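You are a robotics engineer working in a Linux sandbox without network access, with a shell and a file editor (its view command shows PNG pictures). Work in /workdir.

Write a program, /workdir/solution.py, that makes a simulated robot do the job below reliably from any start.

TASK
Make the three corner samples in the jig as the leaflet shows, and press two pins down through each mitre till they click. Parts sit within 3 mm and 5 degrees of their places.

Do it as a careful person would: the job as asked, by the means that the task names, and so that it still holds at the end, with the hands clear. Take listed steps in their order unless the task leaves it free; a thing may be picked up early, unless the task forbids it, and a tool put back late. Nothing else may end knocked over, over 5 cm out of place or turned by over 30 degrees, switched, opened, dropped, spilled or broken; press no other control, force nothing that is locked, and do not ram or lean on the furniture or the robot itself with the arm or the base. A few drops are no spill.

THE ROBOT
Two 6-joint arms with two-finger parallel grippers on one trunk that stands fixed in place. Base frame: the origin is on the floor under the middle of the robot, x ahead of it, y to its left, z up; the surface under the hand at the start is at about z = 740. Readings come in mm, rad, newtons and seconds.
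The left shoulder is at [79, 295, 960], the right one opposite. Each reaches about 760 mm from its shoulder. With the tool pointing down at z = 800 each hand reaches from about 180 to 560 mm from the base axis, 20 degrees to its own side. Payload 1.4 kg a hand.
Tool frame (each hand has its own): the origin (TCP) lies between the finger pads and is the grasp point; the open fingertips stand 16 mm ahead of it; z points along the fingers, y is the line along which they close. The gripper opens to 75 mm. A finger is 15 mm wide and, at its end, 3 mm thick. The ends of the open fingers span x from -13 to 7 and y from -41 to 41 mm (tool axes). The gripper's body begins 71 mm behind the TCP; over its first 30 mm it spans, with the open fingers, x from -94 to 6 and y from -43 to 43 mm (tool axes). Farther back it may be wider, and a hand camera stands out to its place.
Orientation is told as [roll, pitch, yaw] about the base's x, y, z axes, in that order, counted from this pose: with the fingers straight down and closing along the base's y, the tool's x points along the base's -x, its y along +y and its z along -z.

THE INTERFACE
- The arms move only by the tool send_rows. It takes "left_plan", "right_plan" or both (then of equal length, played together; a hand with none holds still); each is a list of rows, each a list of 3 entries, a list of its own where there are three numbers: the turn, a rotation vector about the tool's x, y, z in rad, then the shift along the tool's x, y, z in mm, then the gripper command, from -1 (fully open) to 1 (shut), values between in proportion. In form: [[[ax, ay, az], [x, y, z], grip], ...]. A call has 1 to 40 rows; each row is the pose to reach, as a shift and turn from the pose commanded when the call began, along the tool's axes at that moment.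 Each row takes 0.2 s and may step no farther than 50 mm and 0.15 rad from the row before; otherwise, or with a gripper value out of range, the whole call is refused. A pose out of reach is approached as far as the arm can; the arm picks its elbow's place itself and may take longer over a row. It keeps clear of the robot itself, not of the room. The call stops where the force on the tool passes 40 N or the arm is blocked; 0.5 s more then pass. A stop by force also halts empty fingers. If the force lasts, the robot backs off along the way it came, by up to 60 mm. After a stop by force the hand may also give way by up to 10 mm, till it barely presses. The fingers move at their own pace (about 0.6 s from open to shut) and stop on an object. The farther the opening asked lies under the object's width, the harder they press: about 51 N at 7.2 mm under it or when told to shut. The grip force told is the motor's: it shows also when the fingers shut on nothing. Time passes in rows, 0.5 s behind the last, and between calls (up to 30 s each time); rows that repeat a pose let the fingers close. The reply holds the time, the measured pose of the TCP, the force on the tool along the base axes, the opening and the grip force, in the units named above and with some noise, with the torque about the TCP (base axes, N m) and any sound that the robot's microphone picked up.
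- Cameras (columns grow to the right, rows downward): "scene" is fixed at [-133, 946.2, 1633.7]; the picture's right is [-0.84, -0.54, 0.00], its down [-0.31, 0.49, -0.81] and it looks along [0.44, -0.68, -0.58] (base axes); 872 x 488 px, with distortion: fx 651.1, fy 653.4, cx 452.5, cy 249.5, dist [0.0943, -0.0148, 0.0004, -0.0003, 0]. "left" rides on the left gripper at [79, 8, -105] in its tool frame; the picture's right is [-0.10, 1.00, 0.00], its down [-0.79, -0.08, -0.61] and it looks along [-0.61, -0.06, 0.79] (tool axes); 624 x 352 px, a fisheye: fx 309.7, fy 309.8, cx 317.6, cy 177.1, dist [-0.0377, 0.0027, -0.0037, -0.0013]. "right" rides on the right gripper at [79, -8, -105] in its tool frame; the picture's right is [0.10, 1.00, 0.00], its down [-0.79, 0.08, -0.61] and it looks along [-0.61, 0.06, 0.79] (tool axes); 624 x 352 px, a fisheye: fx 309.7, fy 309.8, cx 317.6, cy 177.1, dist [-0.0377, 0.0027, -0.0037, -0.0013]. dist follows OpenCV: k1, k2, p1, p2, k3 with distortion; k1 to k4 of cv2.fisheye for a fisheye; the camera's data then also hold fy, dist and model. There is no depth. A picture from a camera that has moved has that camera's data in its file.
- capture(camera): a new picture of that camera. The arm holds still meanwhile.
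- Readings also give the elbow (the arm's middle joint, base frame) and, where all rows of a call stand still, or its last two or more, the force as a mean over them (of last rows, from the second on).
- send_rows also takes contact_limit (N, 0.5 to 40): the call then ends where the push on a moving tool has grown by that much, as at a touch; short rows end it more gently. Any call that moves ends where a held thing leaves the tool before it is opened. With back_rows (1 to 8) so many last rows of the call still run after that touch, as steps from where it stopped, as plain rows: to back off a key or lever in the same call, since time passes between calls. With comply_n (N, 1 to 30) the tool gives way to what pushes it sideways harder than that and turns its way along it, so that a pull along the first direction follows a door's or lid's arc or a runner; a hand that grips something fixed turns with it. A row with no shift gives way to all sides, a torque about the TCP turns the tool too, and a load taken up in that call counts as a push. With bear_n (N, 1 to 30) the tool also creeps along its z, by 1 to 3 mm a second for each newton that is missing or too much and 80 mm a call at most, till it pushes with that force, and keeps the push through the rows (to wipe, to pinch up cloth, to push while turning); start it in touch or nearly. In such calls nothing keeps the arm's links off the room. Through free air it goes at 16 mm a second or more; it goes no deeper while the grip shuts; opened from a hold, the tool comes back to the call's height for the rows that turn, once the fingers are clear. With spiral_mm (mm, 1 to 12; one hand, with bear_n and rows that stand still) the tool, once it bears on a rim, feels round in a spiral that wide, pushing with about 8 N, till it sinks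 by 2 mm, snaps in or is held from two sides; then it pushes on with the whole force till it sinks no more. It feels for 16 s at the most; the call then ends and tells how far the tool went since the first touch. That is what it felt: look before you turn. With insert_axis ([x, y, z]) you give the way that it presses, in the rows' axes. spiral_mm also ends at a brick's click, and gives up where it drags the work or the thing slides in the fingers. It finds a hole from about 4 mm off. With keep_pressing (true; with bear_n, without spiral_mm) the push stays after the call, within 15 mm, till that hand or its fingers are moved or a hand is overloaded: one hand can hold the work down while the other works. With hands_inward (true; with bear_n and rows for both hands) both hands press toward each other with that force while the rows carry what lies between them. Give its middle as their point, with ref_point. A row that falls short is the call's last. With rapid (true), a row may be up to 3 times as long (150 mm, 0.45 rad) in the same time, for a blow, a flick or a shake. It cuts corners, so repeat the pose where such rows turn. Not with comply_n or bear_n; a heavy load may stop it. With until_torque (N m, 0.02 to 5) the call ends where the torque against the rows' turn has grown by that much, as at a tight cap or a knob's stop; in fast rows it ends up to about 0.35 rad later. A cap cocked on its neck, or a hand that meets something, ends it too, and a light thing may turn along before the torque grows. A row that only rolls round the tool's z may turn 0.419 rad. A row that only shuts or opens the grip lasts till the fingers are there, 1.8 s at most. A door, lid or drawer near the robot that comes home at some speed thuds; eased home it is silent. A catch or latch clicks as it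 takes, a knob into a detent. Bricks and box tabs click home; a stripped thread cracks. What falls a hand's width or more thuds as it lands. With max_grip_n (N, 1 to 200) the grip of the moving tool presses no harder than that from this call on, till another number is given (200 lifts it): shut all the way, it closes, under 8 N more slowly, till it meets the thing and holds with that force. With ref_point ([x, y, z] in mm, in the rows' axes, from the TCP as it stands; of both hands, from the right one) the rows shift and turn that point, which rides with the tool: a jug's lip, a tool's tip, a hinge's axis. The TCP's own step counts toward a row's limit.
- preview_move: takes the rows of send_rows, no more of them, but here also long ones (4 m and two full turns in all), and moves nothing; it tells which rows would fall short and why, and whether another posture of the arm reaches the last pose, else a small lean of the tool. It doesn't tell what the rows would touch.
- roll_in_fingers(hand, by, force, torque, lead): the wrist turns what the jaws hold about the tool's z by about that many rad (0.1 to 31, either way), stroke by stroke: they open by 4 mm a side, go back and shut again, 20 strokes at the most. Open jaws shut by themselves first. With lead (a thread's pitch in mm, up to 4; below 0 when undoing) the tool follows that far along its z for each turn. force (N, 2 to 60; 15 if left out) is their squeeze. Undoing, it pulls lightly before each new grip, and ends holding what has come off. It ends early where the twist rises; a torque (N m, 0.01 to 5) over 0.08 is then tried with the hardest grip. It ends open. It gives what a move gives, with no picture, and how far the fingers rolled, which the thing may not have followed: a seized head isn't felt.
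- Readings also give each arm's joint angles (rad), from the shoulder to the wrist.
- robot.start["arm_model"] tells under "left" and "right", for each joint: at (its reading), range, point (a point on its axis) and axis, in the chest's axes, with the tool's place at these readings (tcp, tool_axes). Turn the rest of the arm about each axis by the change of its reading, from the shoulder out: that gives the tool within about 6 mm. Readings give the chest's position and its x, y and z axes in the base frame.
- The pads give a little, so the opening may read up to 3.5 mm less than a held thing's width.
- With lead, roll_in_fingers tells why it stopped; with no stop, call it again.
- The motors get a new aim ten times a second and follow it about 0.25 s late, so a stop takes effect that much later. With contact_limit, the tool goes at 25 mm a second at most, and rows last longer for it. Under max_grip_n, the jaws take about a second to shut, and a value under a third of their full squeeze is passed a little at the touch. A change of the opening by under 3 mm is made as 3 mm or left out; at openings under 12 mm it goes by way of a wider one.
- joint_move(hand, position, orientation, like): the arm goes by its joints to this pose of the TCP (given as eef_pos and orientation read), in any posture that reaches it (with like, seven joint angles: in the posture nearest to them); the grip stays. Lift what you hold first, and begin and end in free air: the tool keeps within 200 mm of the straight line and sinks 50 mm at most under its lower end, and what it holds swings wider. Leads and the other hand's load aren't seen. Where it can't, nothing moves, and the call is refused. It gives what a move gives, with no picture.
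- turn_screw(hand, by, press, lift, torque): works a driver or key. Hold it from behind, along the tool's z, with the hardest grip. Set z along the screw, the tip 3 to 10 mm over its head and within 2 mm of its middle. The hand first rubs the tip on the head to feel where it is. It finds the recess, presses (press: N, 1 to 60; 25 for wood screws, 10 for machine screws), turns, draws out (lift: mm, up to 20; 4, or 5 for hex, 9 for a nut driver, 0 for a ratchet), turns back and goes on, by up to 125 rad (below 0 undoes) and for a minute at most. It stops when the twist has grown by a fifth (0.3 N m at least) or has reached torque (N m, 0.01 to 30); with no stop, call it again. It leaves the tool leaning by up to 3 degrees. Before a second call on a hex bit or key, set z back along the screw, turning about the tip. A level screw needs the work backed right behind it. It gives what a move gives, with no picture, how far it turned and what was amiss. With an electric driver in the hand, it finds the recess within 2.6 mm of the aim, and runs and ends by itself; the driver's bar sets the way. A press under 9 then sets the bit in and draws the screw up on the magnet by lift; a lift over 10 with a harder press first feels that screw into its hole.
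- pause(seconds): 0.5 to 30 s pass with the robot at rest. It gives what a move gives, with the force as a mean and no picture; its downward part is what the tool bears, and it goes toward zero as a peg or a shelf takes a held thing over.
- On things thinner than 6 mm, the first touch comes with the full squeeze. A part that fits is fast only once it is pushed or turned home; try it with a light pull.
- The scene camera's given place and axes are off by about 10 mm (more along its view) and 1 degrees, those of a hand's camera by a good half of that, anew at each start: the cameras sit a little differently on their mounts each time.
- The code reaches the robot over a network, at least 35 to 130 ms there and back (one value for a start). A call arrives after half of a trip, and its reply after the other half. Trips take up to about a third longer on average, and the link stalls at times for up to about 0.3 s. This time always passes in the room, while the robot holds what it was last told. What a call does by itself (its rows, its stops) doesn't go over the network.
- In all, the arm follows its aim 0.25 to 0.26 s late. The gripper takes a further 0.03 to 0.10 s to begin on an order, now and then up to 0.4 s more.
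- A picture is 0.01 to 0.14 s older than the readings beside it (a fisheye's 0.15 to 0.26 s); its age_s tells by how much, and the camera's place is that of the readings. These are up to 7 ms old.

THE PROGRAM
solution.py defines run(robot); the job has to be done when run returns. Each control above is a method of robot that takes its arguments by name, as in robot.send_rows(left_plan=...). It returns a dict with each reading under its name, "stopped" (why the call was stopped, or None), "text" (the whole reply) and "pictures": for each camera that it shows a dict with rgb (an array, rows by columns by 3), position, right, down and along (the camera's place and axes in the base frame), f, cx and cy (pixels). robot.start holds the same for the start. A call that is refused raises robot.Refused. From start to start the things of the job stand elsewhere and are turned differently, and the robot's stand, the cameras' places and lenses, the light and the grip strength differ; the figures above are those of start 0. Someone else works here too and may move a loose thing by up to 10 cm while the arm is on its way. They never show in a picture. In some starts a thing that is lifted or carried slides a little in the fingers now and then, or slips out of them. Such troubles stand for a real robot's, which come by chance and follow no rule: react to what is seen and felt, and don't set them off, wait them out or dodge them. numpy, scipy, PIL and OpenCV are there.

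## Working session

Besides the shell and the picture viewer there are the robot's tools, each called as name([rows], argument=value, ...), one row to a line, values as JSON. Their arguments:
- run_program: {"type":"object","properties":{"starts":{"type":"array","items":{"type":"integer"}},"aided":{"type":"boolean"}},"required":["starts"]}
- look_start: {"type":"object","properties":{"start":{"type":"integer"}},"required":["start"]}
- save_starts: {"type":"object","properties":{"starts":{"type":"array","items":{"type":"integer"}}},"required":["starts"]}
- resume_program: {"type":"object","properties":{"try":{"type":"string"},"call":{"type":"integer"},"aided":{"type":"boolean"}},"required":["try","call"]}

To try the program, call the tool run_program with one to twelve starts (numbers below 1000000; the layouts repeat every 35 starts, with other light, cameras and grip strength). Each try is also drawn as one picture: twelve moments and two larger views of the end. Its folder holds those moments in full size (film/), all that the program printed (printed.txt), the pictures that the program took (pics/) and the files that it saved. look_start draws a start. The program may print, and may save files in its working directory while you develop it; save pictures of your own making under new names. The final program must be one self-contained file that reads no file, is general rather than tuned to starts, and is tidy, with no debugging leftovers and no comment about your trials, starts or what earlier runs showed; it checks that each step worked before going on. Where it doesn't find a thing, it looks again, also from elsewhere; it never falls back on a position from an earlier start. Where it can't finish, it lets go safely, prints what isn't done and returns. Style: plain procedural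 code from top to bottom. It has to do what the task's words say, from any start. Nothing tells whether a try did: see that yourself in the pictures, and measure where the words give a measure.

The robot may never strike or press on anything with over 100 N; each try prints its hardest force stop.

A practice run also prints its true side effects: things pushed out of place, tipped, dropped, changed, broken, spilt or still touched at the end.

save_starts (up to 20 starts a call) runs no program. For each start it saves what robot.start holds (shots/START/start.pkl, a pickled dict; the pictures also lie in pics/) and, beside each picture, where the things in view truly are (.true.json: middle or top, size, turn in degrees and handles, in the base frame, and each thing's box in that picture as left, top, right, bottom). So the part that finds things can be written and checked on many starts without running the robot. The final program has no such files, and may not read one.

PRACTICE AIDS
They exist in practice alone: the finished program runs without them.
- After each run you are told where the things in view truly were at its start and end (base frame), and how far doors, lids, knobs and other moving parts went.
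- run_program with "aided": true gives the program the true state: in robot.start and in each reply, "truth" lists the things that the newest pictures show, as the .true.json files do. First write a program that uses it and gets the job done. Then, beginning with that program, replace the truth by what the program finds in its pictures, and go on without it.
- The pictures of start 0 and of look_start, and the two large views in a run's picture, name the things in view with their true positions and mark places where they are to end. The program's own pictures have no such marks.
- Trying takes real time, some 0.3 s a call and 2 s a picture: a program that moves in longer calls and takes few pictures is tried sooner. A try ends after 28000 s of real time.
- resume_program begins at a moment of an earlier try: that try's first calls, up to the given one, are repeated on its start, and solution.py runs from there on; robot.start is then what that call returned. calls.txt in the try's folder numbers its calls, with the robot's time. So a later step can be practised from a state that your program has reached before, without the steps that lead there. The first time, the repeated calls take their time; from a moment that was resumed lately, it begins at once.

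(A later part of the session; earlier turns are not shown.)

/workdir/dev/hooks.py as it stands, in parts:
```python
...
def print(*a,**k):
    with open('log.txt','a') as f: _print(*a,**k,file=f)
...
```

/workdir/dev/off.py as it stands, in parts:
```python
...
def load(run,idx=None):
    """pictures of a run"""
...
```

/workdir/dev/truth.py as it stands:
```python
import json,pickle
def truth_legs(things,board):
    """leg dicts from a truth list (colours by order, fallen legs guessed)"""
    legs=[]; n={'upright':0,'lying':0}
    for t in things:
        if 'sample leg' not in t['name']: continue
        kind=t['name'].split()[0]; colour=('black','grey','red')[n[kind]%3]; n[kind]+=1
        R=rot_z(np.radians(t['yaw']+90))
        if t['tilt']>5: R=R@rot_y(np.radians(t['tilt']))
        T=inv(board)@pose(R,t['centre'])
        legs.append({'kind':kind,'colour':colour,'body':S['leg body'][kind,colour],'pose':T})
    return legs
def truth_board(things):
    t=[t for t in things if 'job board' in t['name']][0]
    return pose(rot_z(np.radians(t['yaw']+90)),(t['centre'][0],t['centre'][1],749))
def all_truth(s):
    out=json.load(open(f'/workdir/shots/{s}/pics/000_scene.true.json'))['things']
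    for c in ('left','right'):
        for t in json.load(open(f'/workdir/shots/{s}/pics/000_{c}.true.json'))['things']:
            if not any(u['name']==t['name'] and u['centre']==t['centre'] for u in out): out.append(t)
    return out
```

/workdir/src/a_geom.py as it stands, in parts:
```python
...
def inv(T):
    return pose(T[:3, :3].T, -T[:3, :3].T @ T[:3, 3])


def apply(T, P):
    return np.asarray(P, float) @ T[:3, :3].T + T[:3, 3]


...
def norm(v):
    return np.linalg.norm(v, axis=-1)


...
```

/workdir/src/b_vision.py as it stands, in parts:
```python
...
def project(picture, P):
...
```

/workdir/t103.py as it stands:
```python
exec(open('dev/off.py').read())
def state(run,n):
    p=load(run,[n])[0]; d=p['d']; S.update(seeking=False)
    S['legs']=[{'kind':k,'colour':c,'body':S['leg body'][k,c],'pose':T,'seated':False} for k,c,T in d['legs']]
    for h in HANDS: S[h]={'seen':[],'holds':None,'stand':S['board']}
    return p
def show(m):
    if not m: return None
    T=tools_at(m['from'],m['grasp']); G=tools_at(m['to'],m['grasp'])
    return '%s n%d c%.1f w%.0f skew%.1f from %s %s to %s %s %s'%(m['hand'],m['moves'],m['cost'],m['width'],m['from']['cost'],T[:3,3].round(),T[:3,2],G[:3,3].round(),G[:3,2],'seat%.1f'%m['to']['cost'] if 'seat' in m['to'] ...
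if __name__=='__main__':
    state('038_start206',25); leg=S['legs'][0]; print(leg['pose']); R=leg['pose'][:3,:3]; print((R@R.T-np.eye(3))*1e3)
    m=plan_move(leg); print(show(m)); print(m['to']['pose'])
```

```bash
cd /workdir; (timeout 560 python t109.py 2 3 > tmp/t109.out 2>&1; cp tmp/o.png tmp/o109.png) & cat t99.py; cat exp/e21.py; cat dev/hooks.py; wait; cat tmp/t109.out
```

```text
exec(open('dev/off.py').read())
for run in sorted(glob.glob('runs/039_*'))[int(sys.argv[1])::2]:
    loose=pickle.load(open(run+'/loose.pkl','rb')); recs=pickle.load(open(run+'/recs.pkl','rb'))
    for k,at,n0,pins in recs[int(sys.argv[2]):]:
        pics=load(os.path.basename(run),range(n0+1,n0+5)); S['pins']=pins; S['seeking']=False
        for l,(kd,c,T) in zip(S['legs'],pics[0]['d']['legs']): l['pose']=T
        t=time.time(); fits=seek_pin(pics,[]); L=[c for c,tl,n in loose if n<=n0+4]; out=[]
        for h,s,sc in sorted(fits,key=lambda f:-f[2]):
            c=h+12.5*s; e=[norm(c-x) for x in L]
            out.append('%.2f:%s'%(sc,'OK%.1f/%.0f'%(min(e),np.degrees(np.arcsin(s[2]))) if e and min(e)<6 else str(c.round().astype(int)).replace('  ',' ')))
        miss=[x for x in L if min(norm(h+12.5*s-x) for h,s,_ in fits)>6]
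        print(run[-3:],n0,'%.0fs'%(time.time()-t),' '.join(out),'MISS %s'%miss if miss else '')
# lets pins go at various places and takes pictures of them
def run(robot):
    start_dev(robot); begin(robot); survey()
    rng=np.random.default_rng(int(abs(robot.start['left_eef_pos'][0]*1e3+robot.start['right_eef_pos'][1]*10)))
    from_left = sorted(S['holes'], key=lambda name: -S['holes'][name][1]); recs=[]
    for k in rng.permutation(6)[:4]:
        name=from_left[k]; plan=plan_pin(k,name)
        if plan is None: continue
        hand,pitch,pick_yaw,yaw=plan; park(OTHER[hand])
        pin=take_pin(hand,k,pick_yaw,pitch)
        if not pin: continue
        f=rng.uniform(0,1); a=PIN_PLACES[k]+(0,0,50); b=S['holes'][name]+(0,0,20); at=a+f*(b-a); at[2]+=30*np.sin(f*np.pi)
        move_to(hand,tool_pose(at,yaw,pitch)@shift(-pin['tip'])); set_gap(hand,14.0); n0=DEV['n']
        spots=TABLE_SPOTS[np.argsort(norm((TABLE_SPOTS-at)[:,:2]))[:22]]; pictures=[]
        for _ in range(4): look_for(spots,190,pictures)
        peek(hand); ts=[(apply(DEV['B'],t['centre']),t['tilt']) for t in DEV['truth'] if t['name']=='corner pin' and t['tilt']>8]
        recs.append((k,at,n0,list(S['pins']))); note('drop',k,at,n0,ts)
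    pickle.dump(recs,open('recs.pkl','wb')); save_state()
import pickle,time,sys
cv2.setNumThreads(1)
np.set_printoptions(precision=2,suppress=True,linewidth=200)
DEV=dict(n=0)
_locate=locate
def locate(hand,picture,strained=False):
    t=time.process_time(); e=tool_now(hand); p=_locate(hand,picture,strained); DEV['n']+=1; DEV['T']=p['tool']; x=offset(p['tool'],e)
    d={k:v for k,v in p.items() if k not in('soft','own')}; a=S[hand]
    pickle.dump(dict(pic=d,hand=hand,tag=DEV.get('tag',''),gap=a['gap'],mount=a['mount'],q=a['q'],holds=a['holds'] and (a['holds'].get('kind'),a['holds'].get('colour')),grasp=a.get('grasp'),board=S['board'],jig=S['jig'],
        legs=[(l['kind'],l['colour'],l['pose']) for l in S['legs']],truth=DEV.get('truth')),open('c%03d.pkl'%DEV['n'],'wb'))
    if DEV.get('v',1): print('  pic',DEV['n'],hand[0],'%.2f %d'%(p['fit']['score'],p['fit']['due']),x[:3],x[3:]*1e3,'%.1fs'%(time.process_time()-t))
    return p
def capture(camera):
    r=listen(S['robot'].capture(camera=camera)); DEV['truth']=r.get('truth'); return prepared(r['pictures'][camera])
def deg(T): return Rotation.from_matrix(T[:3,:3]).as_euler('xyz',degrees=True)
def go(hand,T,step=35):
    q=joints_for(hand,T); ok=follow(hand,between(hand,S[hand]['q'],q,step))
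    if not ok: print('GO',S['reply']['stopped'],S['reply']['text'][:200])
def extra(): return ' | '.join(l for l in S['reply']['text'].split('\n') if not l.startswith(('left_','right_','chest','clock','left joints','right joints')))
_print=print
def print(*a,**k):
    with open('log.txt','a') as f: _print(*a,**k,file=f)
def resumed(robot,path):
    S.clear(); S.update(pickle.load(open('/workdir/runs/'+path+'/S.pkl','rb'))); S['robot']=robot; S['reply']=robot.start; build_models()
    for l in S['legs']: l['body']=S['leg body'][l['kind'],l['colour']]
def save_state():
    pickle.dump({k:v for k,v in S.items() if k not in('robot','reply')},open('S.pkl','wb'))
def pin_truth(name):
    if not DEV.get('aided'): return ''
    h=np.array([JIG_X,STATION_Y[name[0]]+HOLES_Y[name[1]],SAMPLE_TOP]); ps=[(apply(DEV['B'],t['centre'])-h+(0,0,12.5),t['tilt']) for t in DEV['truth'] or [] if t['name']=='corner pin']
    ps=[p for p in ps if norm(p[0][:2])<6]
    return '| '+' '.join('%s t%d'%(p.round(1),t) for p,t in ps)
note=print
def mm(x): return np.round(x*[1,1,1,1e3,1e3,1e3],1)
def describe(leg,m):
    T=tools_at(m['from'],m['grasp']); G=tools_at(m['to'],m['grasp'])
    return '%s n%d c%.1f w%.0f skew%.1f from %s %s to %s %s %s'%(m['hand'],m['moves'],m['cost'],m['width'],m['from']['cost'],T[:3,3].round(),T[:3,2],G[:3,3].round(),G[:3,2],'seat%.1f'%m['to']['cost'] if 'seat' in m['to'] else 'rest')
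exec(open('/workdir/dev/truth.py').read())
def peek(hand):
    if DEV.get('aided'): DEV['truth']=S['robot'].capture(camera=hand).get('truth')
def legtruth(hand,leg=None):
    if not DEV.get('aided'): return ''
    if hand: peek(hand)
    leg=DEV['leg']=leg or S[hand]['holds'] or DEV['leg']; B=DEV['B']; at=held_pose(hand)[:3,3] if leg['pose'] is None else leg['pose'][:3,3]
    ts=[t for t in DEV['truth'] if leg['kind'] in t['name']]
    if not ts: return 'unseen'
    t=min(ts,key=lambda t:norm(apply(B,t['centre'])-at)); j=[u for u in DEV['truth'] if 'jig' in u['name']]
    return '| true %s y%d t%d %s'%((apply(B,t['centre'])-seat(leg)[:3,3]-(-.4,0,.5)).round().astype(int),t['yaw']+90,t['tilt'],' '.join('JIG %s %d'%((apply(B,u['centre'])-(60,0,49)).round().astype(int),u['tilt']) for u in j if u['tilt'] or norm(apply(B,u['centre'])[:2]-(60,0))>1.5))
def start_dev(robot):
    DEV['v']=0; th=robot.start.get('truth')
    if th: DEV.update(aided=True,B=inv(truth_board(th)))
_send=send; DEV['sends']=[]
def send(hand,aims,**k):
    a=S[hand]; before=(a['aim'].copy(),a['q'].copy()); ok=_send(hand,aims,**k)
    DEV['sends'].append((hand,sys._getframe(1).f_code.co_name,len(aims),*before,a['aim'].copy(),a['q'].copy(),DEV['n'],DEV.get('tag'),a['force'])); return ok
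def save_sends(): pickle.dump(DEV['sends'],open('sends.pkl','wb'))
('040_start259', range(69, 73), (-52, -377, 13)) [('lying', 'grey')]
   lying [ -57. -365.    8.] [ 1.   -0.02 -0.06] r0 s0.30 c0.84 w0.71 lead 0.00 {'r': 2.8, 'g': 0.3, 'b': 1.7} 3 other kind 0.70
   lying [ -78. -384.   32.] [0.3  0.19 0.93] r0 s0.14 c0.25 w0.36 lead 0.00 {'r': 2.9, 'g': 0.2, 'b': 1.8} 3 other kind 0.31
   lying [ 245. -146.   76.] [-0.88  0.39 -0.25] r0 s0.26 c0.03 w0.27 lead 0.01 {'r': 1.1, 'g': 2.9, 'b': 3.5} 4 other kind 0.26
   19s
('040_start246', range(3, 16), (202, 158, 35)) 
   upright [202. 156.  29.] [-0.63  0.21  0.75] r0 s0.22 c0.24 w0.34 lead 0.01 {'r': 3.1, 'g': 0.0, 'b': 2.4} 5 other kind 0.33
   30s
```

```bash
cd /workdir; cat dev/off.py | head -60; ls runs | grep 039; cat src/b_vision.py src/c_models.py
```

```text
import os
os.environ['OMP_NUM_THREADS']=os.environ['OPENBLAS_NUM_THREADS']='1'
import glob,sys,time,pickle,json
exec(compile(''.join(open(f).read() for f in sorted(glob.glob('/workdir/src/*.py'))),'src','exec')); exec(open('/workdir/dev/truth.py').read())
np.set_printoptions(precision=2,suppress=True,linewidth=200); cv2.setNumThreads(1)
class Fake:
    def __init__(s,n): s.start=pickle.load(open(f'/workdir/shots/{n}/start.pkl','rb'))
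def load(run,idx=None):
    """pictures of a run"""
    if 'board body' not in S: build_models()
    S.update(jig=EYE,pins=list(PIN_PLACES),leaflet=shift((215,0,0)),failed=[]); pics=[]
    for f in sorted(glob.glob(f'/workdir/runs/{run}/c[0-9]*.pkl')):
        if idx is not None and int(f[-7:-4]) not in idx: continue
        d=pickle.load(open(f,'rb')); p=prepared(d['pic']); p['own']=seen_from(d['mount'],hand_items(EYE,d['gap'])); p['tag']=d['tag']; p['n']=int(f[-7:-4]); p['d']=d
        if d['holds']: p['own']+=seen_from(d['mount'],[(S['leg body'][d['holds']],d['grasp'])])
        pics.append(p); S['board']=d['board']
    S['legs']=[{'kind':k,'colour':c,'body':S['leg body'][k,c],'pose':None} for k in LEG_AXES for c in LEG_COLOURS]
    return pics
def layout_truth(s):
    th=all_truth(s%35); return truth_legs(th,truth_board(th)),[t for t in th if 'sample leg' in t['name']]
def draw(p,items,scale=1,colour=(0,255,0)):
    im=cv2.resize((255*(p['rgb'][:,:,::-1]/255.)**0.75).astype(np.uint8),None,fx=scale,fy=scale,interpolation=cv2.INTER_CUBIC)
    its=seen_from(p['pose'],items)
    for b,T in its:
        P=apply(T,b['points']); ok=cast(its+p['own'],unit(P))[0]>norm(P)-0.7
        for u,v in (project(p,P[ok])+0.5)*scale-0.5: cv2.circle(im,(int(round(u)),int(round(v))),0,colour,-1)
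    return im
def run_truth(run):
    th=pickle.load(open(f'/workdir/runs/{run}/truth.pkl','rb')); return truth_legs(th,truth_board(th)),[t for t in th if 'sample leg' in t['name']]
DEV=dict(n=0); note=lambda *a,**k: None
def extra(): return ''
def mm(x): return np.round(x*[1,1,1,1e3,1e3,1e3],1)
039_start210
039_start214
039_start215
039_start217
039_start227
039_start233
039_start234
039_start238
039_start240
039_start242


# ---------------------------------------------------------------- solids, as the cameras see them

COLOURS = {'blue': (115, 145, 178), 'green': (95, 135, 112), 'wood': (190, 150, 100), 'black': (55, 55, 57),
           'grey': (128, 130, 134), 'red': (110, 52, 58), 'cut': (135, 130, 120), 'hand': (62, 60, 60),
           'brown': (66, 52, 47), 'gold': (150, 125, 70), 'silver': (125, 130, 130),
           'grey patch': (170, 170, 175), 'red patch': (165, 55, 60), 'unknown': (120, 120, 120)}
MATERIAL = {name: k for k, name in enumerate(COLOURS)}
LOG_COLOUR = np.log(np.array(list(COLOURS.values()), float))


def box(x0, x1, y0, y1, z0, z1):
    return grid([x0, x1], [y0, y1], [z0, z1]).astype(float)


def prism(axis, a0, a1, profile):
    return np.array([np.insert(np.array(p, float), axis, a) for a in (a0, a1) for p in profile])


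def make_body(solids, step=5.0):
    """From convex solids (corners, material): their planes, and points along the edges that show."""
    planes, points, directions, materials = [], [], [], []
    for corners, material in solids:
        faces = []
        for face in ConvexHull(corners).equations:
            if not any(np.abs(face - known).max() < 1e-3 for known in faces):
                faces.append(face)
        faces = np.array(faces)
        planes.append(faces)
        on = np.abs(corners @ faces[:, :3].T + faces[:, 3]) < 2e-3
        for i, j in zip(*np.nonzero(np.tril(on.astype(int) @ on.T >= 2, -1))):
            along = corners[j] - corners[i]
            n = round(norm(along) / (step if norm(along) < 300 else 2 * step) + 0.3)
            points += [corners[i] + along * (k + 0.5) / n for k in range(n)]
            directions += [unit(along)] * n
            materials += [material] * n
    most = max(len(faces) for faces in planes)
    planes = np.array([faces[np.arange(most) % len(faces)] for faces in planes])
    points, directions = np.array(points), np.array(directions)
    a = unit(np.cross(directions, [0.31, 0.53, 0.79]))
    b = np.cross(directions, a)
    buried = sum((depths(planes, points + 0.04 * (a * np.cos(t) + b * np.sin(t))) < 0).any(1)
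                 for t in np.arange(36) * np.pi / 18)
    keep = (buried != 18) & (buried < 35) & (np.array(materials) != 'green')
    keep &= np.isin(np.arange(len(points)), np.unique(points.round(1), axis=0, return_index=True)[1])
    low, high = np.array([c.min(0) for c, _ in solids]), np.array([c.max(0) for c, _ in solids])
    return {'planes': planes, 'low': low, 'high': high, 'centre': (low + high) / 2, 'radius': norm(high - low) / 2,
            'material': np.array([[MATERIAL[m]] * most for _, m in solids]), 'points': points[keep],
            'directions': directions[keep], 'concave': buried[keep] > 18,
            'corners': np.array([c[np.arange(12) % len(c)] for c, _ in solids]),
            'frame': np.vstack([points[keep]] + [c for c, _ in solids])}


def depths(planes, points):
    """For each point and convex solid, how far the point lies outside the solid's farthest face."""
    flat = planes.reshape(-1, 4)
    return (points @ flat[:, :3].T + flat[:, 3]).reshape(len(points), *planes.shape[:2]).max(2)


def cast(items, rays):
    """The first hit of each ray among items (body, pose in the camera's frame): distance, item, material, normal."""
    distance, who = np.full(len(rays), np.inf), np.full(len(rays), -1)
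    material, normal = np.full(len(rays), MATERIAL['unknown']), np.zeros((len(rays), 3))
    for k, (body, T) in enumerate(items):
        origin, local = inv(T)[:3, 3], rays @ T[:3, :3]
        centres = body['centre'] - origin
        ahead = local @ centres.T
        ray, solid = np.nonzero(((centres ** 2).sum(1) - ahead ** 2 < body['radius'] ** 2) & (ahead > -body['radius']))
        if not len(ray):
            continue
        planes = body['planes']
        rate = np.einsum('ikc,ic->ik', planes[solid, :, :3], local[ray])
        rate[np.abs(rate) < 1e-9] = 1e-9
        t = -(planes[:, :, :3] @ origin + planes[:, :, 3])[solid] / rate
        face = np.where(rate < 0, t, -np.inf).argmax(1)
        entry = t[np.arange(len(ray)), face]
        hit = np.nonzero((entry < np.where(rate > 0, t, np.inf).min(1)) & (entry > 0) & (entry < distance[ray]))[0]
        hit = hit[np.argsort(-entry[hit])]
        distance[ray[hit]], who[ray[hit]] = entry[hit], k
        material[ray[hit]] = body['material'][solid[hit], face[hit]]
        normal[ray[hit]] = planes[solid[hit], face[hit], :3] @ T[:3, :3].T
    return distance, who, material, normal


def prepared(picture):
    axes = np.array([picture['right'], picture['down'], picture['along']]).T
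    u, _, v = np.linalg.svd(axes)
    return dict(picture, soft=cv2.GaussianBlur(picture['rgb'].astype(np.float32), (0, 0), 0.7),
                told=pose(u @ v, picture['position']), up=axes[2])


def project(picture, P):
    k, r = picture['dist'], np.hypot(P[..., 0], P[..., 1]) + 1e-9
    if picture['model'] == 'fisheye':
        t = np.minimum(np.arctan2(r, P[..., 2]), 1.45)
        scale = t * np.polyval([k[3], k[2], k[1], k[0], 1], t * t) / r
    else:
        z = np.maximum(P[..., 2], 0.7 * r)
        scale = np.polyval([k[4], k[1], k[0], 1], (r / z) ** 2) / z
    return P[..., :2] * scale[..., None] * [picture['f'], picture['fy']] + [picture['cx'], picture['cy']]


def pixel_rays(picture, uv):
    focal = np.array([picture['f'], picture['fy']])
    a = (np.asarray(uv, float) - [picture['cx'], picture['cy']]) / focal
    for _ in range(7):
        r = norm(a)[..., None] + 1e-9
        if picture['model'] == 'fisheye':
            rays = np.concatenate([a / r * np.sin(r), np.cos(r)], -1)
        else:
            rays = unit(np.concatenate([a, np.ones_like(r)], -1))
        a = a + 0.97 * (uv - project(picture, rays)) / focal
    return rays


def in_frame(picture, uv):
    height, width = picture['rgb'].shape[:2]
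    inside = (np.abs(uv[..., 0] - width / 2) < width / 2 - 3) & (np.abs(uv[..., 1] - height / 2) < height / 2 - 3)
    return inside & ((picture['model'] != 'fisheye') | (norm(uv - [picture['cx'], picture['cy']]) < 297))


def sample(image, uv):
    flat = uv.reshape(-1, 2).astype(np.float32)
    padded = np.vstack([flat, np.zeros((1000 - len(flat) % 1000, 2), np.float32)]).reshape(-1, 1000, 2)
    values = cv2.remap(image, padded, None, cv2.INTER_LINEAR, borderMode=cv2.BORDER_REPLICATE)
    return values.reshape(-1, *image.shape[2:])[:len(flat)].reshape(uv.shape[:-1] + image.shape[2:])


def find_edges(picture, items, k, reach):
    """For the visible edge points of item k: the likeliest edges of the picture within reach pixels across them."""
    body, T = items[k]
    P = apply(T, body['points'])
    index = np.nonzero(in_frame(picture, project(picture, P)))[0]
    index = index[cast(items, unit(P[index]))[0] > norm(P[index]) - 0.7]
    P, along = P[index], body['directions'][index] @ T[:3, :3].T
    uv, rays, across = project(picture, P), unit(P), np.cross(unit(P), along)
    tangent = unit(project(picture, P + 0.1 * along) - uv)
    normal = tangent[:, ::-1] * [1, -1]
    normal *= np.sign(((project(picture, P + 0.1 * across) - uv) * normal).sum(1))[:, None]

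    # What the model shows on either side tells whether an edge is to be expected, and in which colours.
    distance, who, material, facing = [
        a.reshape(4, len(P), *a.shape[1:]) for a in
        cast(items, np.vstack([unit(rays + unit(across) * s / picture['f']) for s in (-2.2, -0.4, 0.4, 2.2)]))]
    alike = (material[1:] == material[:-1]) & (who[1:] == who[:-1])
    same_face = alike & (((facing[1:] * facing[:-1]).sum(2) > 0.99) | (who[1:] < 0))
    colour = LOG_COLOUR[material] + np.log(0.62 + 0.38 * np.clip(facing @ picture['up'], -0.3, 1))[..., None]
    expected, outline, clean = colour[2] - colour[1], material[1] != material[2], same_face[0] & same_face[2]
    unknown = (material[1:3] == MATERIAL['unknown']).any(0)
    use = (norm(across) > 0.25) & ~same_face[1] & ((who == k) | (distance > 0.98 * norm(P) - 1)).all(0)
    use &= outline if reach > 8 or body.get('outline only') else clean | outline & alike[0] & alike[2]
    worth = np.where(outline, 1.0, np.where(np.abs(expected[:, 0]) > 0.15, 0.6, 0.3)) * np.where(clean, 1, 0.4)
    worth *= np.where(unknown, 0.4, 1) * np.where(body['concave'][index] & ~outline, 0.3, 1)
    index, uv, normal, tangent, expected, worth, unknown = [
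        a[use] for a in (index, uv, normal, tangent, expected, worth, unknown)]

    g = 2 if reach < 8 else 1
    steps = np.arange(-(reach + 3) * g, (reach + 3) * g + 1) / g
    line = uv[:, None] + steps[:, None] * normal[:, None]
    profile = sum(sample(picture['soft'], line + t * tangent[:, None]) for t in (-1.5, 0, 1.5)) / 3
    slope = norm(profile[:, 2 * g:] - profile[:, :-2 * g])
    before, peak, after = [slope[:, g + d:slope.shape[1] - g + d] for d in (-1, 0, 1)]
    at = steps[2 * g:-2 * g] + np.clip((before - after) / np.minimum(before - 2 * peak + after, -1e-6), -1, 1) / 2 / g
    change = np.log(profile[:, 4 * g:] + 8) - np.log(profile[:, :-4 * g] + 8)
    light, light_due = change.mean(2), expected.mean(1)[:, None]
    tint, tint_due = change - light[..., None], (expected - light_due)[:, None]
    likely = np.exp(-0.5 * (norm(tint - 0.8 * tint_due) / (0.13 + 0.3 * norm(tint_due))) ** 2)
    likely *= np.where((light * light_due < 0) & (np.abs(light_due) > 0.15) & (norm(tint_due) < 0.3), 0.15, 1)
    weight = np.where(unknown[:, None], 0.7, likely) * peak ** 2 / (peak ** 2 + 14.0 ** 2)
    weight *= (peak >= before) & (peak > after) & in_frame(picture, line[:, 2 * g:-2 * g])
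    best = np.argsort(-weight, axis=1)[:, :4]
    return {'points': body['points'][index], 'normal': normal, 'worth': worth,
            'at': (uv * normal).sum(1)[:, None] + np.take_along_axis(at, best, 1),
            'weight': np.take_along_axis(weight, best, 1)}


def match_edges(picture, edges, T, sigma):
    """Each edge point's place across its edge, its miss in pixels and its weight, with the body at T."""
    place = (project(picture, apply(T, edges['points'])) * edges['normal']).sum(1)
    miss = edges['at'] - place[:, None]
    weight = edges['weight'] / (1 + (miss / sigma) ** 2 / 2) ** 2
    best = np.arange(len(place)), weight.argmax(1)
    return place, miss[best], weight[best] * edges['worth']


def refine(X, views, prior, reaches):
    """Moves the pose X till the model's edges lie on the pictures' edges.

    views(X) lists (picture, items in its camera's frame, the items that count); prior is the firmness of X as given.
    Gives the pose, the share of the expected edges that was found, how much was expected, and the firmness gained.
    """
    start = X
    for reach in reaches:
        found = [(v, k, find_edges(picture, items, k, reach))
                 for v, (picture, items, counted) in enumerate(views(X)) for k in counted]
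        for sigma in np.geomspace(reach / 1.5, max(0.55, reach / 5), 4):
            now, varied = views(X), [views(X @ twist(x)) for x in np.eye(6) * 1e-4]
            gained, pull, share, due = np.zeros((6, 6)), np.zeros(6), 0.0, 1e-6
            for v, k, edges in found:
                picture = now[v][0]
                place, miss, weight = match_edges(picture, edges, now[v][1][k][1], sigma)
                moved = project(picture, np.array([apply(other[v][1][k][1], edges['points']) for other in varied]))
                J = ((moved * edges['normal']).sum(2) - place) / 1e-4
                gained += (J * weight) @ J.T / sigma ** 2
                pull += (J * weight) @ miss / sigma ** 2
                share, due = share + weight.sum(), due + edges['worth'].sum()
            X = X @ twist(np.linalg.solve(gained + prior, pull - prior @ untwist(inv(start) @ X)))
    return {'pose': X, 'score': share / due, 'due': due, 'gained': gained}


# ---------------------------------------------------------------- the things of the job

LEG_COLOURS = ('red', 'grey', 'black')
STATION_Y = {'red': -125.0, 'grey': 0.0, 'black': 125.0}
BEADS = {'red': 'gold', 'grey': 'grey', 'black': 'silver'}
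LEG_AXES = {'upright': [0, 1, 2], 'lying': [0, 2, 1]}  # the axes along its thickness, its width and its length
JIG_X = 60.4
POCKET_RIM, CHANNEL_RIM, SAMPLE_TOP = 56.4, 98.7, 111.5
HOLES_Y = (43.0, 34.0)  # along a lying leg, from its middle
PIN_PLACES = [np.array([-60.0, 100.0 - 40 * k, 25.0]) for k in range(6)]  # the tops of their heads
PIN_LENGTH = 25.0


def wall(axis, a0, a1, inner, outer, z0, z1):
    """A wall along an axis, with a lead-in on its inner side."""
    lead = inner + 2.1 * np.sign(outer - inner)
    return prism(axis, a0, a1, [(inner, z0), (outer, z0), (outer, z1), (lead, z1), (inner, z1 - 2.3)])


def board_body():
    wood = [box(-71.8, -47.6, -112.2, 112.2, 0, 11.6)]
    for x, inward in ((6.1, 1), (114.4, -1)):
        for s in (1, -1):
            wood += [box(x, x + 30.3 * inward, 204.2 * s, 198.9 * s, 0, 5.7),
                     box(x, x + 5.3 * inward, 198.9 * s, 173.9 * s, 0, 5.7)]
    for x, y in ((-90, 300), (-5, 370), (80, 335)):
        for s in (1, -1):
            wood += [wall(0, x - 17.4, x + 17.4, y + 15.1 * s, y + 23.1 * s, 0, 21.8),
                     wall(1, y - 15.1, y + 15.1, x + 9.4 * s, x + 17.4 * s, 0, 21.8),
                     wall(1, -368.2, -290.5, x + 0.4 + 9.4 * s, x + 0.4 + 17.4 * s, 0, 24.7)]
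        wood += [wall(0, x - 9, x + 9.8, -360.2, -368.2, 0, 24.7), box(x - 9, x + 9.8, -360.2, -290.5, 0, 7.1),
                 box(x + 2.3, x + 9.8, -360.2, -290.5, 7.1, 13.4)]
    flat = [(box(-164.5, 164.5, -429.6, 429.6, -9, 0), 'blue'), (box(-215, 420, -440, 440, -40, -9), 'green')]
    return make_body(flat + [(corners, 'wood') for corners in wood])


def jig_body():
    x, half, outer = JIG_X, 9.43, 17.4
    wood, patches = [box(15.5, 104.7, -194.9, 194.9, 0, 11.4)], []
    for colour, y in STATION_Y.items():
        wood += [wall(0, x - outer, x + outer, y + 50.3, y + 58.2, 11.4, POCKET_RIM),
                 box(x - outer, x + outer, y - 57.9, y + 19.7, 11.4, 81.4),
                 box(x + 1.95, x + half, y - 50, y + 19.7, 81.4, 87.3),
                 wall(0, x - half, x + half, y - 50, y - 57.9, 81.4, CHANNEL_RIM)]
        for s in (1, -1):
            wood += [wall(1, y + 19.7, y + 50.3, x + half * s, x + outer * s, 11.4, POCKET_RIM),
                     wall(1, y - 57.9, y + 19.7, x + half * s, x + outer * s, 81.4, CHANNEL_RIM)]
        patches.append((box(20.5, 36.5, y - 25, y + 15, 11.4, 11.7), 'black' if colour == 'black' else colour + ' patch'))
    return make_body([(corners, 'wood') for corners in wood] + patches)


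def leg_body(kind, colour):
    """A leg about its middle, with the axes that it has in the jig."""
    order = LEG_AXES[kind]
    profile = ([(0, 0), (23.8, 0), (23.8, 15.4), (20.7, 17.7), (0, 17.7)],
               [(23.8, 8), (29.8, 8), (29.8, 11), (23.8, 15.4)])  # (from the outer face, from the back)
    body = make_body([(np.array([(9 - v, 15 - u, a) for u, v in part for a in (-50, 50 - u)])[:, order], colour)
                      for part in profile], step=2.5)
    back, outer, end = np.moveaxis(body['planes'][:, :, order], -1, 0)
    if colour == 'red':
        body['material'][(back > 0.9) | (outer < -0.9)] = MATERIAL['brown']
    body['material'][0, (back[0] < -0.7) & (outer[0] < -0.4)] = MATERIAL[BEADS[colour]]
    body['material'][np.abs(end) > 0.5] = MATERIAL['cut']
    return body


def seat(leg):
    """Where a leg belongs."""
    y = STATION_Y[leg['colour']]
    middle = (JIG_X, y + 35, SAMPLE_TOP - 50) if leg['kind'] == 'upright' else (JIG_X, y, SAMPLE_TOP - 15)
    return S['jig'] @ shift(middle)


def finger_body(side):
    # Each section: z, the near and the far edge's x, the pad's y at those edges, and the back's y.
    sections = [(16, 6.5, -5.9, 0, 0, 2.8), (-10.7, 6.4, -28.5, 0, 0.7, 7.6), (-40.7, 6.5, -56.3, 1.4, 2.8, 20),
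                (-53, 6.8, -80, 2, 3.6, 23.2)]
    rings = [np.array([(near, a, z), (near, back, z), (far, b, z), (far, b + 0.7 * (back - a), z)]) * [1, side, 1]
             for z, near, far, a, b, back in sections]
    return dict(make_body([(np.vstack(pair), 'hand') for pair in zip(rings, rings[1:])], step=2.5), **{'outline only': True})


def build_models():
    S['board body'], S['jig body'] = board_body(), jig_body()
    S['leg body'] = {(kind, colour): leg_body(kind, colour) for kind in ('upright', 'lying') for colour in LEG_COLOURS}
    S['finger body'] = {side: finger_body(side) for side in (1, -1)}
    S['root body'] = {side: make_body([(box(-94, 9, 2 * side, 25 * side, -75, -53.01), 'hand')], 8) for side in (1, -1)}
    S['palm body'] = make_body([(box(-96, 14, -50, 50, -100, -66), 'hand')], 8)
    S['pin body'] = make_body([(box(-2, 2, -2, 2, -PIN_LENGTH, 0), 'hand')])
    S['housing body'] = make_body([(box(*sides), 'hand') for sides in (
        (-99, 14, -52, 52, -104, -53), (-81, -7, -37, 37, -205, -104), (14, 65, -16, 16, -122, -94),
        (61, 105, -26, 26, -134, -88))], 12)
    S['shelf body'] = make_body([(box(-200, 150, -420, 420, 600, 905), 'hand')], 12)
    S['room body'] = make_body([(box(-215, 700, -900, 900, -60, -9), 'green'), (box(-215, 0, 495, 680, -9, 25), 'hand')], 12)
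    S['leaflet body'] = make_body([(prism(1, -212, 212, [(-2, -9), (190, -9), (190, 256), (126, 256)]), 'hand')], 12)
    S['unseen body'] = make_body([(box(-215, 260, -470, 520, -9, 100), 'green')])
    S['grasps'] = {kind: leg_grasps(kind) for kind in LEG_AXES}


def hand_items(T, gap):
    """The fingers, their roots and the palm of a tool at T."""
    return [(S[part][side], T @ shift((0, side * gap / 2, 0))) for part in ('finger body', 'root body')
            for side in (1, -1)] + [(S['palm body'], T)]
```

```bash
cd /workdir; cat > t110.py <<'EOF'
exec(open('dev/off.py').read())
rows=[]
for run in sorted(glob.glob('runs/039_*'))[int(sys.argv[1]):int(sys.argv[2])]:
    loose=pickle.load(open(run+'/loose.pkl','rb')); recs=pickle.load(open(run+'/recs.pkl','rb'))
    for k,at,n0,pins in recs:
        new=[(c,tl) for c,tl,n in loose if n0<n<=n0+4]
        print(run[-3:],n0,at.round(),[(c.round().tolist(),tl) for c,tl in new])
        if not new: continue
        pics=load(os.path.basename(run),range(n0+1,n0+5)); c=new[0][0]; row=[]
        for p in pics:
            P=apply(inv(p['pose']),c); u,v=np.clip(project(p,P),0,(623,351)).astype(int)
            im=cv2.copyMakeBorder(p['rgb'][:,:,::-1].copy(),30,30,36,36,0)[v:v+60,u:u+72][::-1,::-1]
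            im=cv2.resize(im,None,fx=2.5,fy=2.5,interpolation=cv2.INTER_CUBIC); cv2.putText(im,'%s:%d %d'%(run[-3:],p['n'],norm(P)),(2,10),0,0.38,(0,255,255)); row.append(im)
        rows.append(np.hstack(row))
rows+=[rows[0]*0]*(len(rows)%2)
cv2.imwrite('tmp/o.png',np.vstack([np.hstack(rows[i:i+2]) for i in range(0,len(rows),2)]))
EOF
python t110.py 0 10 | head -50; python t110.py 0 5 >/dev/null
```

```text
210 17 [ 58.  33. 132.] []
210 24 [ 17. 143. 138.] [([-2.0, 142.0, 1.0], 87)]
210 31 [-50. -99.  88.] [([-64.0, -90.0, 13.0], 90)]
210 38 [ 51. 151. 134.] [([63.0, 161.0, 13.0], 87)]
214 17 [-10.  30. 127.] [([7.0, 44.0, 1.0], 87)]
214 24 [-21. 122. 119.] [([-14.0, 106.0, 1.0], 87)]
214 31 [-19. -97. 121.] [([-32.0, -91.0, 1.0], 87)]
214 38 [-51. -62.  86.] [([-66.0, -69.0, 13.0], 90)]
215 17 [-25. 120. 116.] [([-12.0, 112.0, 1.0], 87)]
215 24 [ 42. -79. 137.] [([19.0, -72.0, 13.0], 90)]
215 31 [-35. -98. 105.] [([-39.0, -85.0, 1.0], 87)]
215 38 [-55. -18.  82.] [([-43.0, -28.0, 1.0], 87)]
217 17 [ 34. 137. 138.] [([33.0, 153.0, 13.0], 87)]
217 24 [-43. -99.  96.] [([-36.0, -88.0, 1.0], 87)]
217 31 [-39. -64. 100.] []
217 38 [-45. -13.  94.] [([-41.0, 9.0, 1.0], 87)]
227 17 [-25.  27. 115.] [([-19.0, 13.0, 1.0], 87)]
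227 24 [ -55. -100.   82.] [([-34.0, -91.0, 1.0], 87)]
227 31 [-10. 128. 127.] [([-10.0, 145.0, 1.0], 87)]
227 38 [-10. -69. 127.] [([-33.0, -79.0, 1.0], 87)]
233 17 [-11.  29. 127.] [([-20.0, 40.0, 1.0], 87)]
233 24 [  9. 117. 137.] [([6.0, 103.0, 1.0], 87)]
233 31 [ 38. -78. 137.] [([31.0, -64.0, 13.0], 87)]
233 38 [ 55. -91. 133.] [([54.0, -98.0, 23.0], 27)]
234 17 [  1. -71. 134.] [([-15.0, -69.0, 1.0], 87)]
234 24 [ 26. -94. 139.] []
234 31 [-24.  27. 116.] [([-21.0, 43.0, 1.0], 87), ([11.0, -103.0, 1.0], 87)]
234 38 [-13.   1. 125.] [([-29.0, 16.0, 1.0], 87)]
238 31 [-25.  27. 116.] [([-15.0, 15.0, 1.0], 87)]
238 38 [ 42. -79. 137.] [([29.0, -74.0, 13.0], 87)]
238 45 [ 52.  30. 134.] [([53.0, 36.0, 13.0], 87)]
238 52 [ 12. 119. 137.] [([-3.0, 116.0, 1.0], 87)]
240 19 [ -2. -71. 132.] [([-7.0, -55.0, 1.0], 87)]
240 26 [ 11.  12. 137.] [([0.0, -2.0, 1.0], 87)]
240 33 [ 29. -93. 139.] []
240 40 [ -7.  30. 130.] []
242 17 [  4.   9. 135.] []
242 24 [ 11. 118. 137.] [([8.0, 138.0, 1.0], 87), ([11.0, 23.0, 7.0], 56)]
242 31 [ 59. -82. 132.] [([58.0, -92.0, 13.0], 87)]
242 38 [-39. -98. 100.] [([-40.0, -88.0, 7.0], 56)]
```

View /workdir/tmp/o.png

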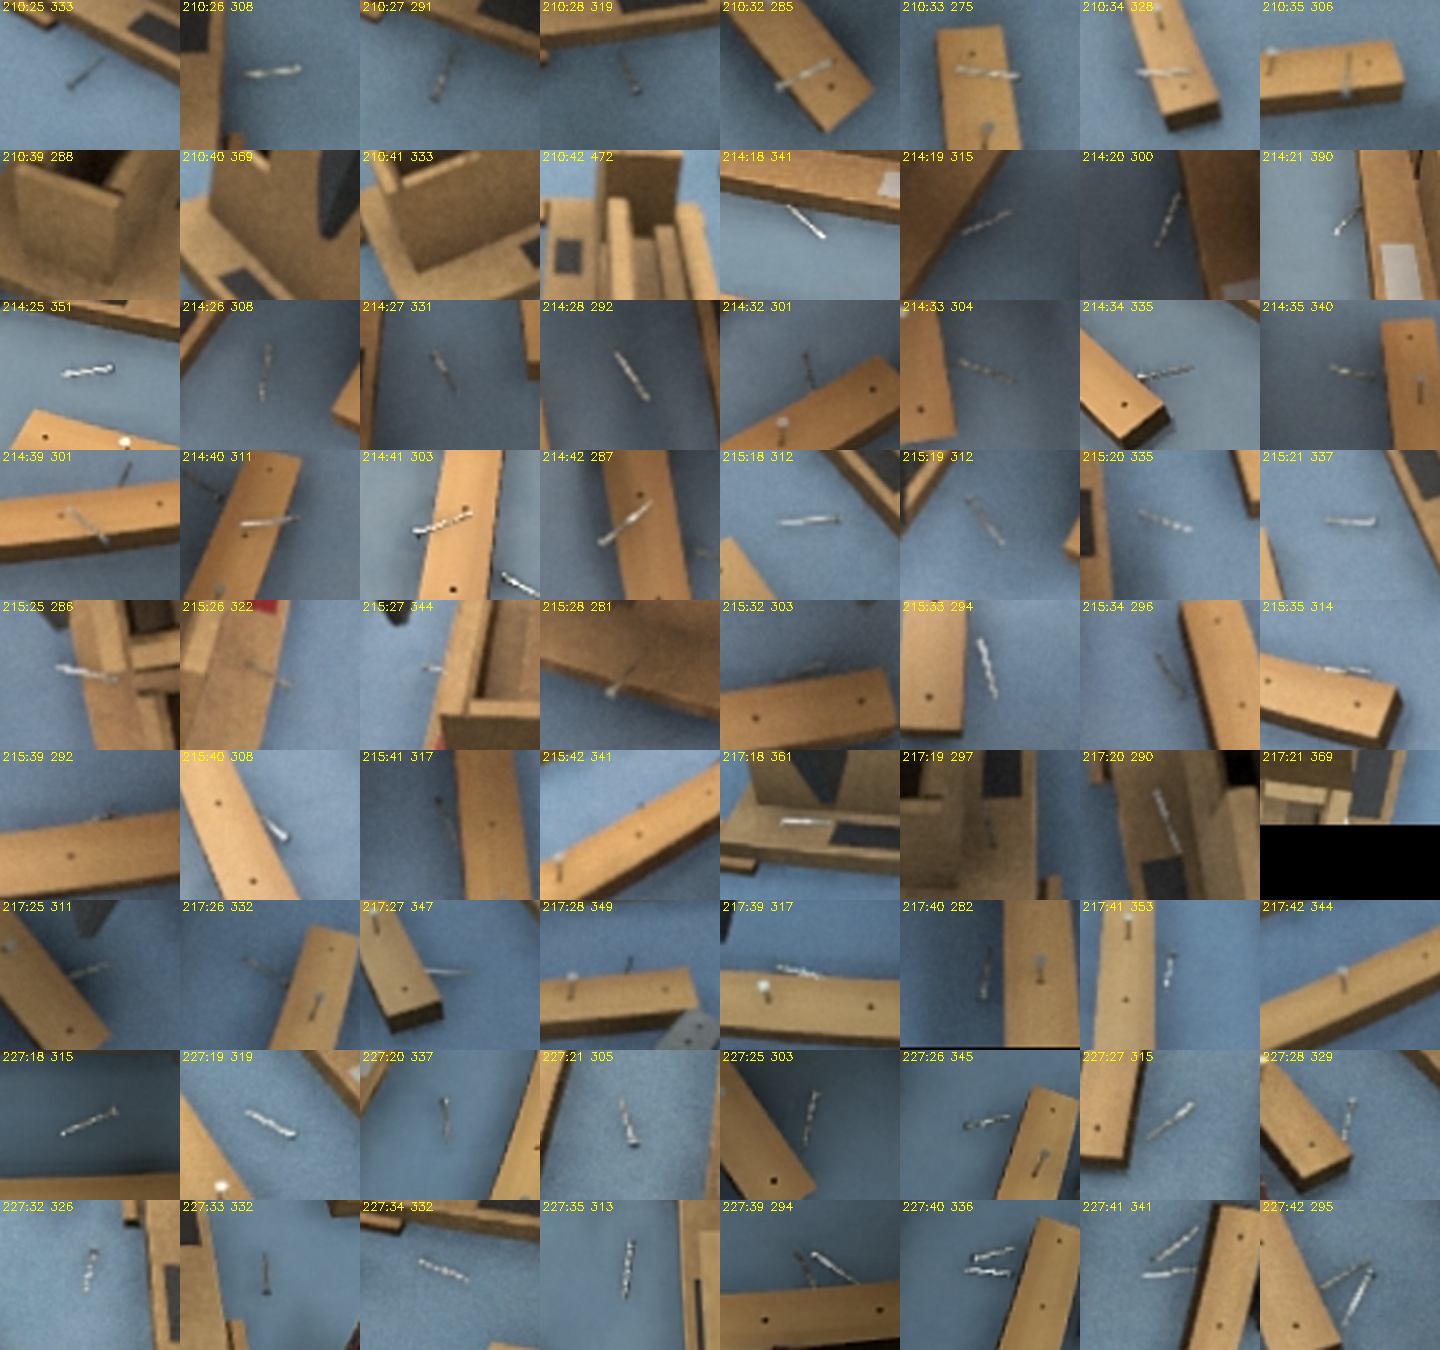

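```bash
cd /workdir; cat src/a_geom.py | sed -n 1,170p
```

```text
"""Makes three mitred corner samples in the pinning jig and pins them.

Lengths are in mm. The world frame is the job board's: its origin is the middle of the board's top, x points away
from the robot and y to the robot's left. Every picture of a hand's camera is matched against a solid model of the
board, which tells where the hand truly is; legs and pins are measured in the same pictures.
"""
import cv2
import numpy as np
from scipy.ndimage import correlate, gaussian_filter, map_coordinates, median_filter
from scipy.spatial import ConvexHull
from scipy.spatial.transform import Rotation

S = {}  # all that the program knows about the robot and the job
HANDS = ('left', 'right')
SIDE = {'left': 1.0, 'right': -1.0}
OTHER = {'left': 'right', 'right': 'left'}
EYE = np.eye(4)
UP = np.array([0.0, 0.0, 1.0])


# ---------------------------------------------------------------- poses

def rot_x(a):
    c, s = np.cos(a), np.sin(a)
    return np.array([[1, 0, 0], [0, c, -s], [0, s, c]])


def rot_y(a):
    c, s = np.cos(a), np.sin(a)
    return np.array([[c, 0, s], [0, 1, 0], [-s, 0, c]])


def rot_z(a):
    c, s = np.cos(a), np.sin(a)
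    return np.array([[c, -s, 0], [s, c, 0], [0, 0, 1]])


def rot_vec(w):
    return cv2.Rodrigues(np.array(w, float))[0]


def vec_of(R):
    return Rotation.from_matrix(R).as_rotvec()


def pose(R, p=(0, 0, 0)):
    T = np.eye(4)
    T[:3, :3], T[:3, 3] = R, p
    return T


def shift(p):
    return pose(np.eye(3), p)


def inv(T):
    return pose(T[:3, :3].T, -T[:3, :3].T @ T[:3, 3])


def apply(T, P):
    return np.asarray(P, float) @ T[:3, :3].T + T[:3, 3]


def twist(x):
    return pose(rot_vec(x[3:]), x[:3])


def untwist(T):
    return np.r_[T[:3, 3], vec_of(T[:3, :3])]


def nudged(T, x):
    """T shifted by x[:3] and turned about its own origin by x[3:], both in the outer axes."""
    return pose(rot_vec(x[3:]) @ T[:3, :3], T[:3, 3] + x[:3])


def offset(T, base):
    """The x with nudged(base, x) == T."""
    return np.r_[T[:3, 3] - base[:3, 3], vec_of(T[:3, :3] @ base[:3, :3].T)]


def turned_about(point, w):
    R = rot_vec(w)
    return pose(R, point - R @ point)


def norm(v):
    return np.linalg.norm(v, axis=-1)


def unit(v):
    v = np.asarray(v, float)
    return v / (norm(v)[..., None] + 1e-12)


def grid(*axes):
    return np.stack(np.meshgrid(*axes, indexing='ij'), -1).reshape(-1, len(axes))


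def firmness(*spread):
    return np.diag(1 / np.array(spread, float) ** 2)


# ---------------------------------------------------------------- the arms' geometry

DOWN = np.diag([-1.0, 1.0, -1.0])
JOINT_LOW = np.array([-2.583, -1.536, 0.40, -1.536, 0.035, -2.059])
JOINT_HIGH = np.array([3.019, 2.059, 3.054, 1.536, 3.107, 2.059])
TCP_FROM_WRIST = np.array([44, 0, 166.3])


def tool_pose(p, yaw=0.0, pitch=0.0):
    """Fingers down, leant away from the robot by pitch and then turned about the vertical by yaw."""
    return pose(rot_z(yaw) @ rot_y(-pitch) @ DOWN, p)


def chain(hand, q):
    """The tool's pose in the base frame, and a point on each joint's axis with that axis."""
    s = -SIDE[hand]
    A = rot_z(s * q[0])
    foot = np.array([60, -s * 300, 960.0])
    shoulder = foot + A @ [20, 0, 0]
    elbow = shoulder + A @ rot_y(q[1]) @ [0, 0, 264]
    cuff = elbow + A @ rot_y(q[1] + q[2] - np.pi / 2) @ [245, 0, 60]
    D = A @ rot_y(q[1] + q[2] + q[3] - np.pi)
    wrist = cuff + D @ [0, 0, -74]
    F = D @ rot_x(-s * (q[4] - np.pi / 2))
    R = F @ rot_z(-s * q[5]) @ DOWN
    axes = np.array([s * A[:, 2], A[:, 1], A[:, 1], A[:, 1], -s * D[:, 0], -s * F[:, 2]])
    return pose(R, wrist + R @ TCP_FROM_WRIST), np.array([foot, shoulder, elbow, cuff, wrist, wrist]), axes


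def forward(hand, q):
    return chain(hand, q)[0]


def inverse(hand, T):
    """Joint angles for tool poses in the base frame. Where the arm is too short, the elbow's is out of range."""
    s, M, fore = -SIDE[hand], T[..., :3, :3] @ DOWN, np.hypot(245, 60)
    x, y, z = np.moveaxis(T[..., :3, 3] - T[..., :3, :3] @ TCP_FROM_WRIST - [60, -s * 300, 960], -1, 0)
    heading = np.arctan2(y, x)
    aside = np.cos(heading)[..., None] * M[..., 1, :] - np.sin(heading)[..., None] * M[..., 0, :]
    lean = np.arctan2(np.cos(heading) * M[..., 0, 2] + np.sin(heading) * M[..., 1, 2], M[..., 2, 2])
    x, z = np.hypot(x, y) + 74 * np.sin(lean) - 20, z + 74 * np.cos(lean)
    r = np.clip(np.hypot(x, z), 20, 263.999 + fore)
    q1 = np.arctan2(x, z) - np.arccos((r * r + 264 ** 2 - fore ** 2) / (2 * r * 264))
    q2 = np.arccos((r * r - 264 ** 2 - fore ** 2) / (2 * 264 * fore)) + np.arctan2(60, 245)
    return np.stack([s * heading, q1, q2, lean + np.pi - q1 - q2, np.pi / 2 + s * np.arcsin(aside[..., 2] * 0.999999),
                     -s * np.arctan2(aside[..., 0], aside[..., 1])], -1)


def joint_margins(q):
    return np.minimum(q - JOINT_LOW, JOINT_HIGH - q)


def jacobian(hand, q, point=(0, 0, 0)):
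    """How a point of the tool moves, and the tool turns, with each joint (base axes)."""
    T, points, axes = chain(hand, q)
    return np.vstack([np.cross(axes, apply(T, point) - points).T, axes.T])


def gravity_torques(hand, q):
    T, points, axes = chain(hand, q)
    centres = np.array([points[1:3].mean(0), points[2:4].mean(0), points[3], points[4], apply(T, [-40, 0, -100])])
    weights = np.outer([1.4, 1.0, 0.45, 0.4, 0.65], -9.81e-3 * UP)
    return np.array([axes[j] @ np.cross(centres - points[j], weights)[max(j - 1, 0):].sum(0) for j in range(6)])
```

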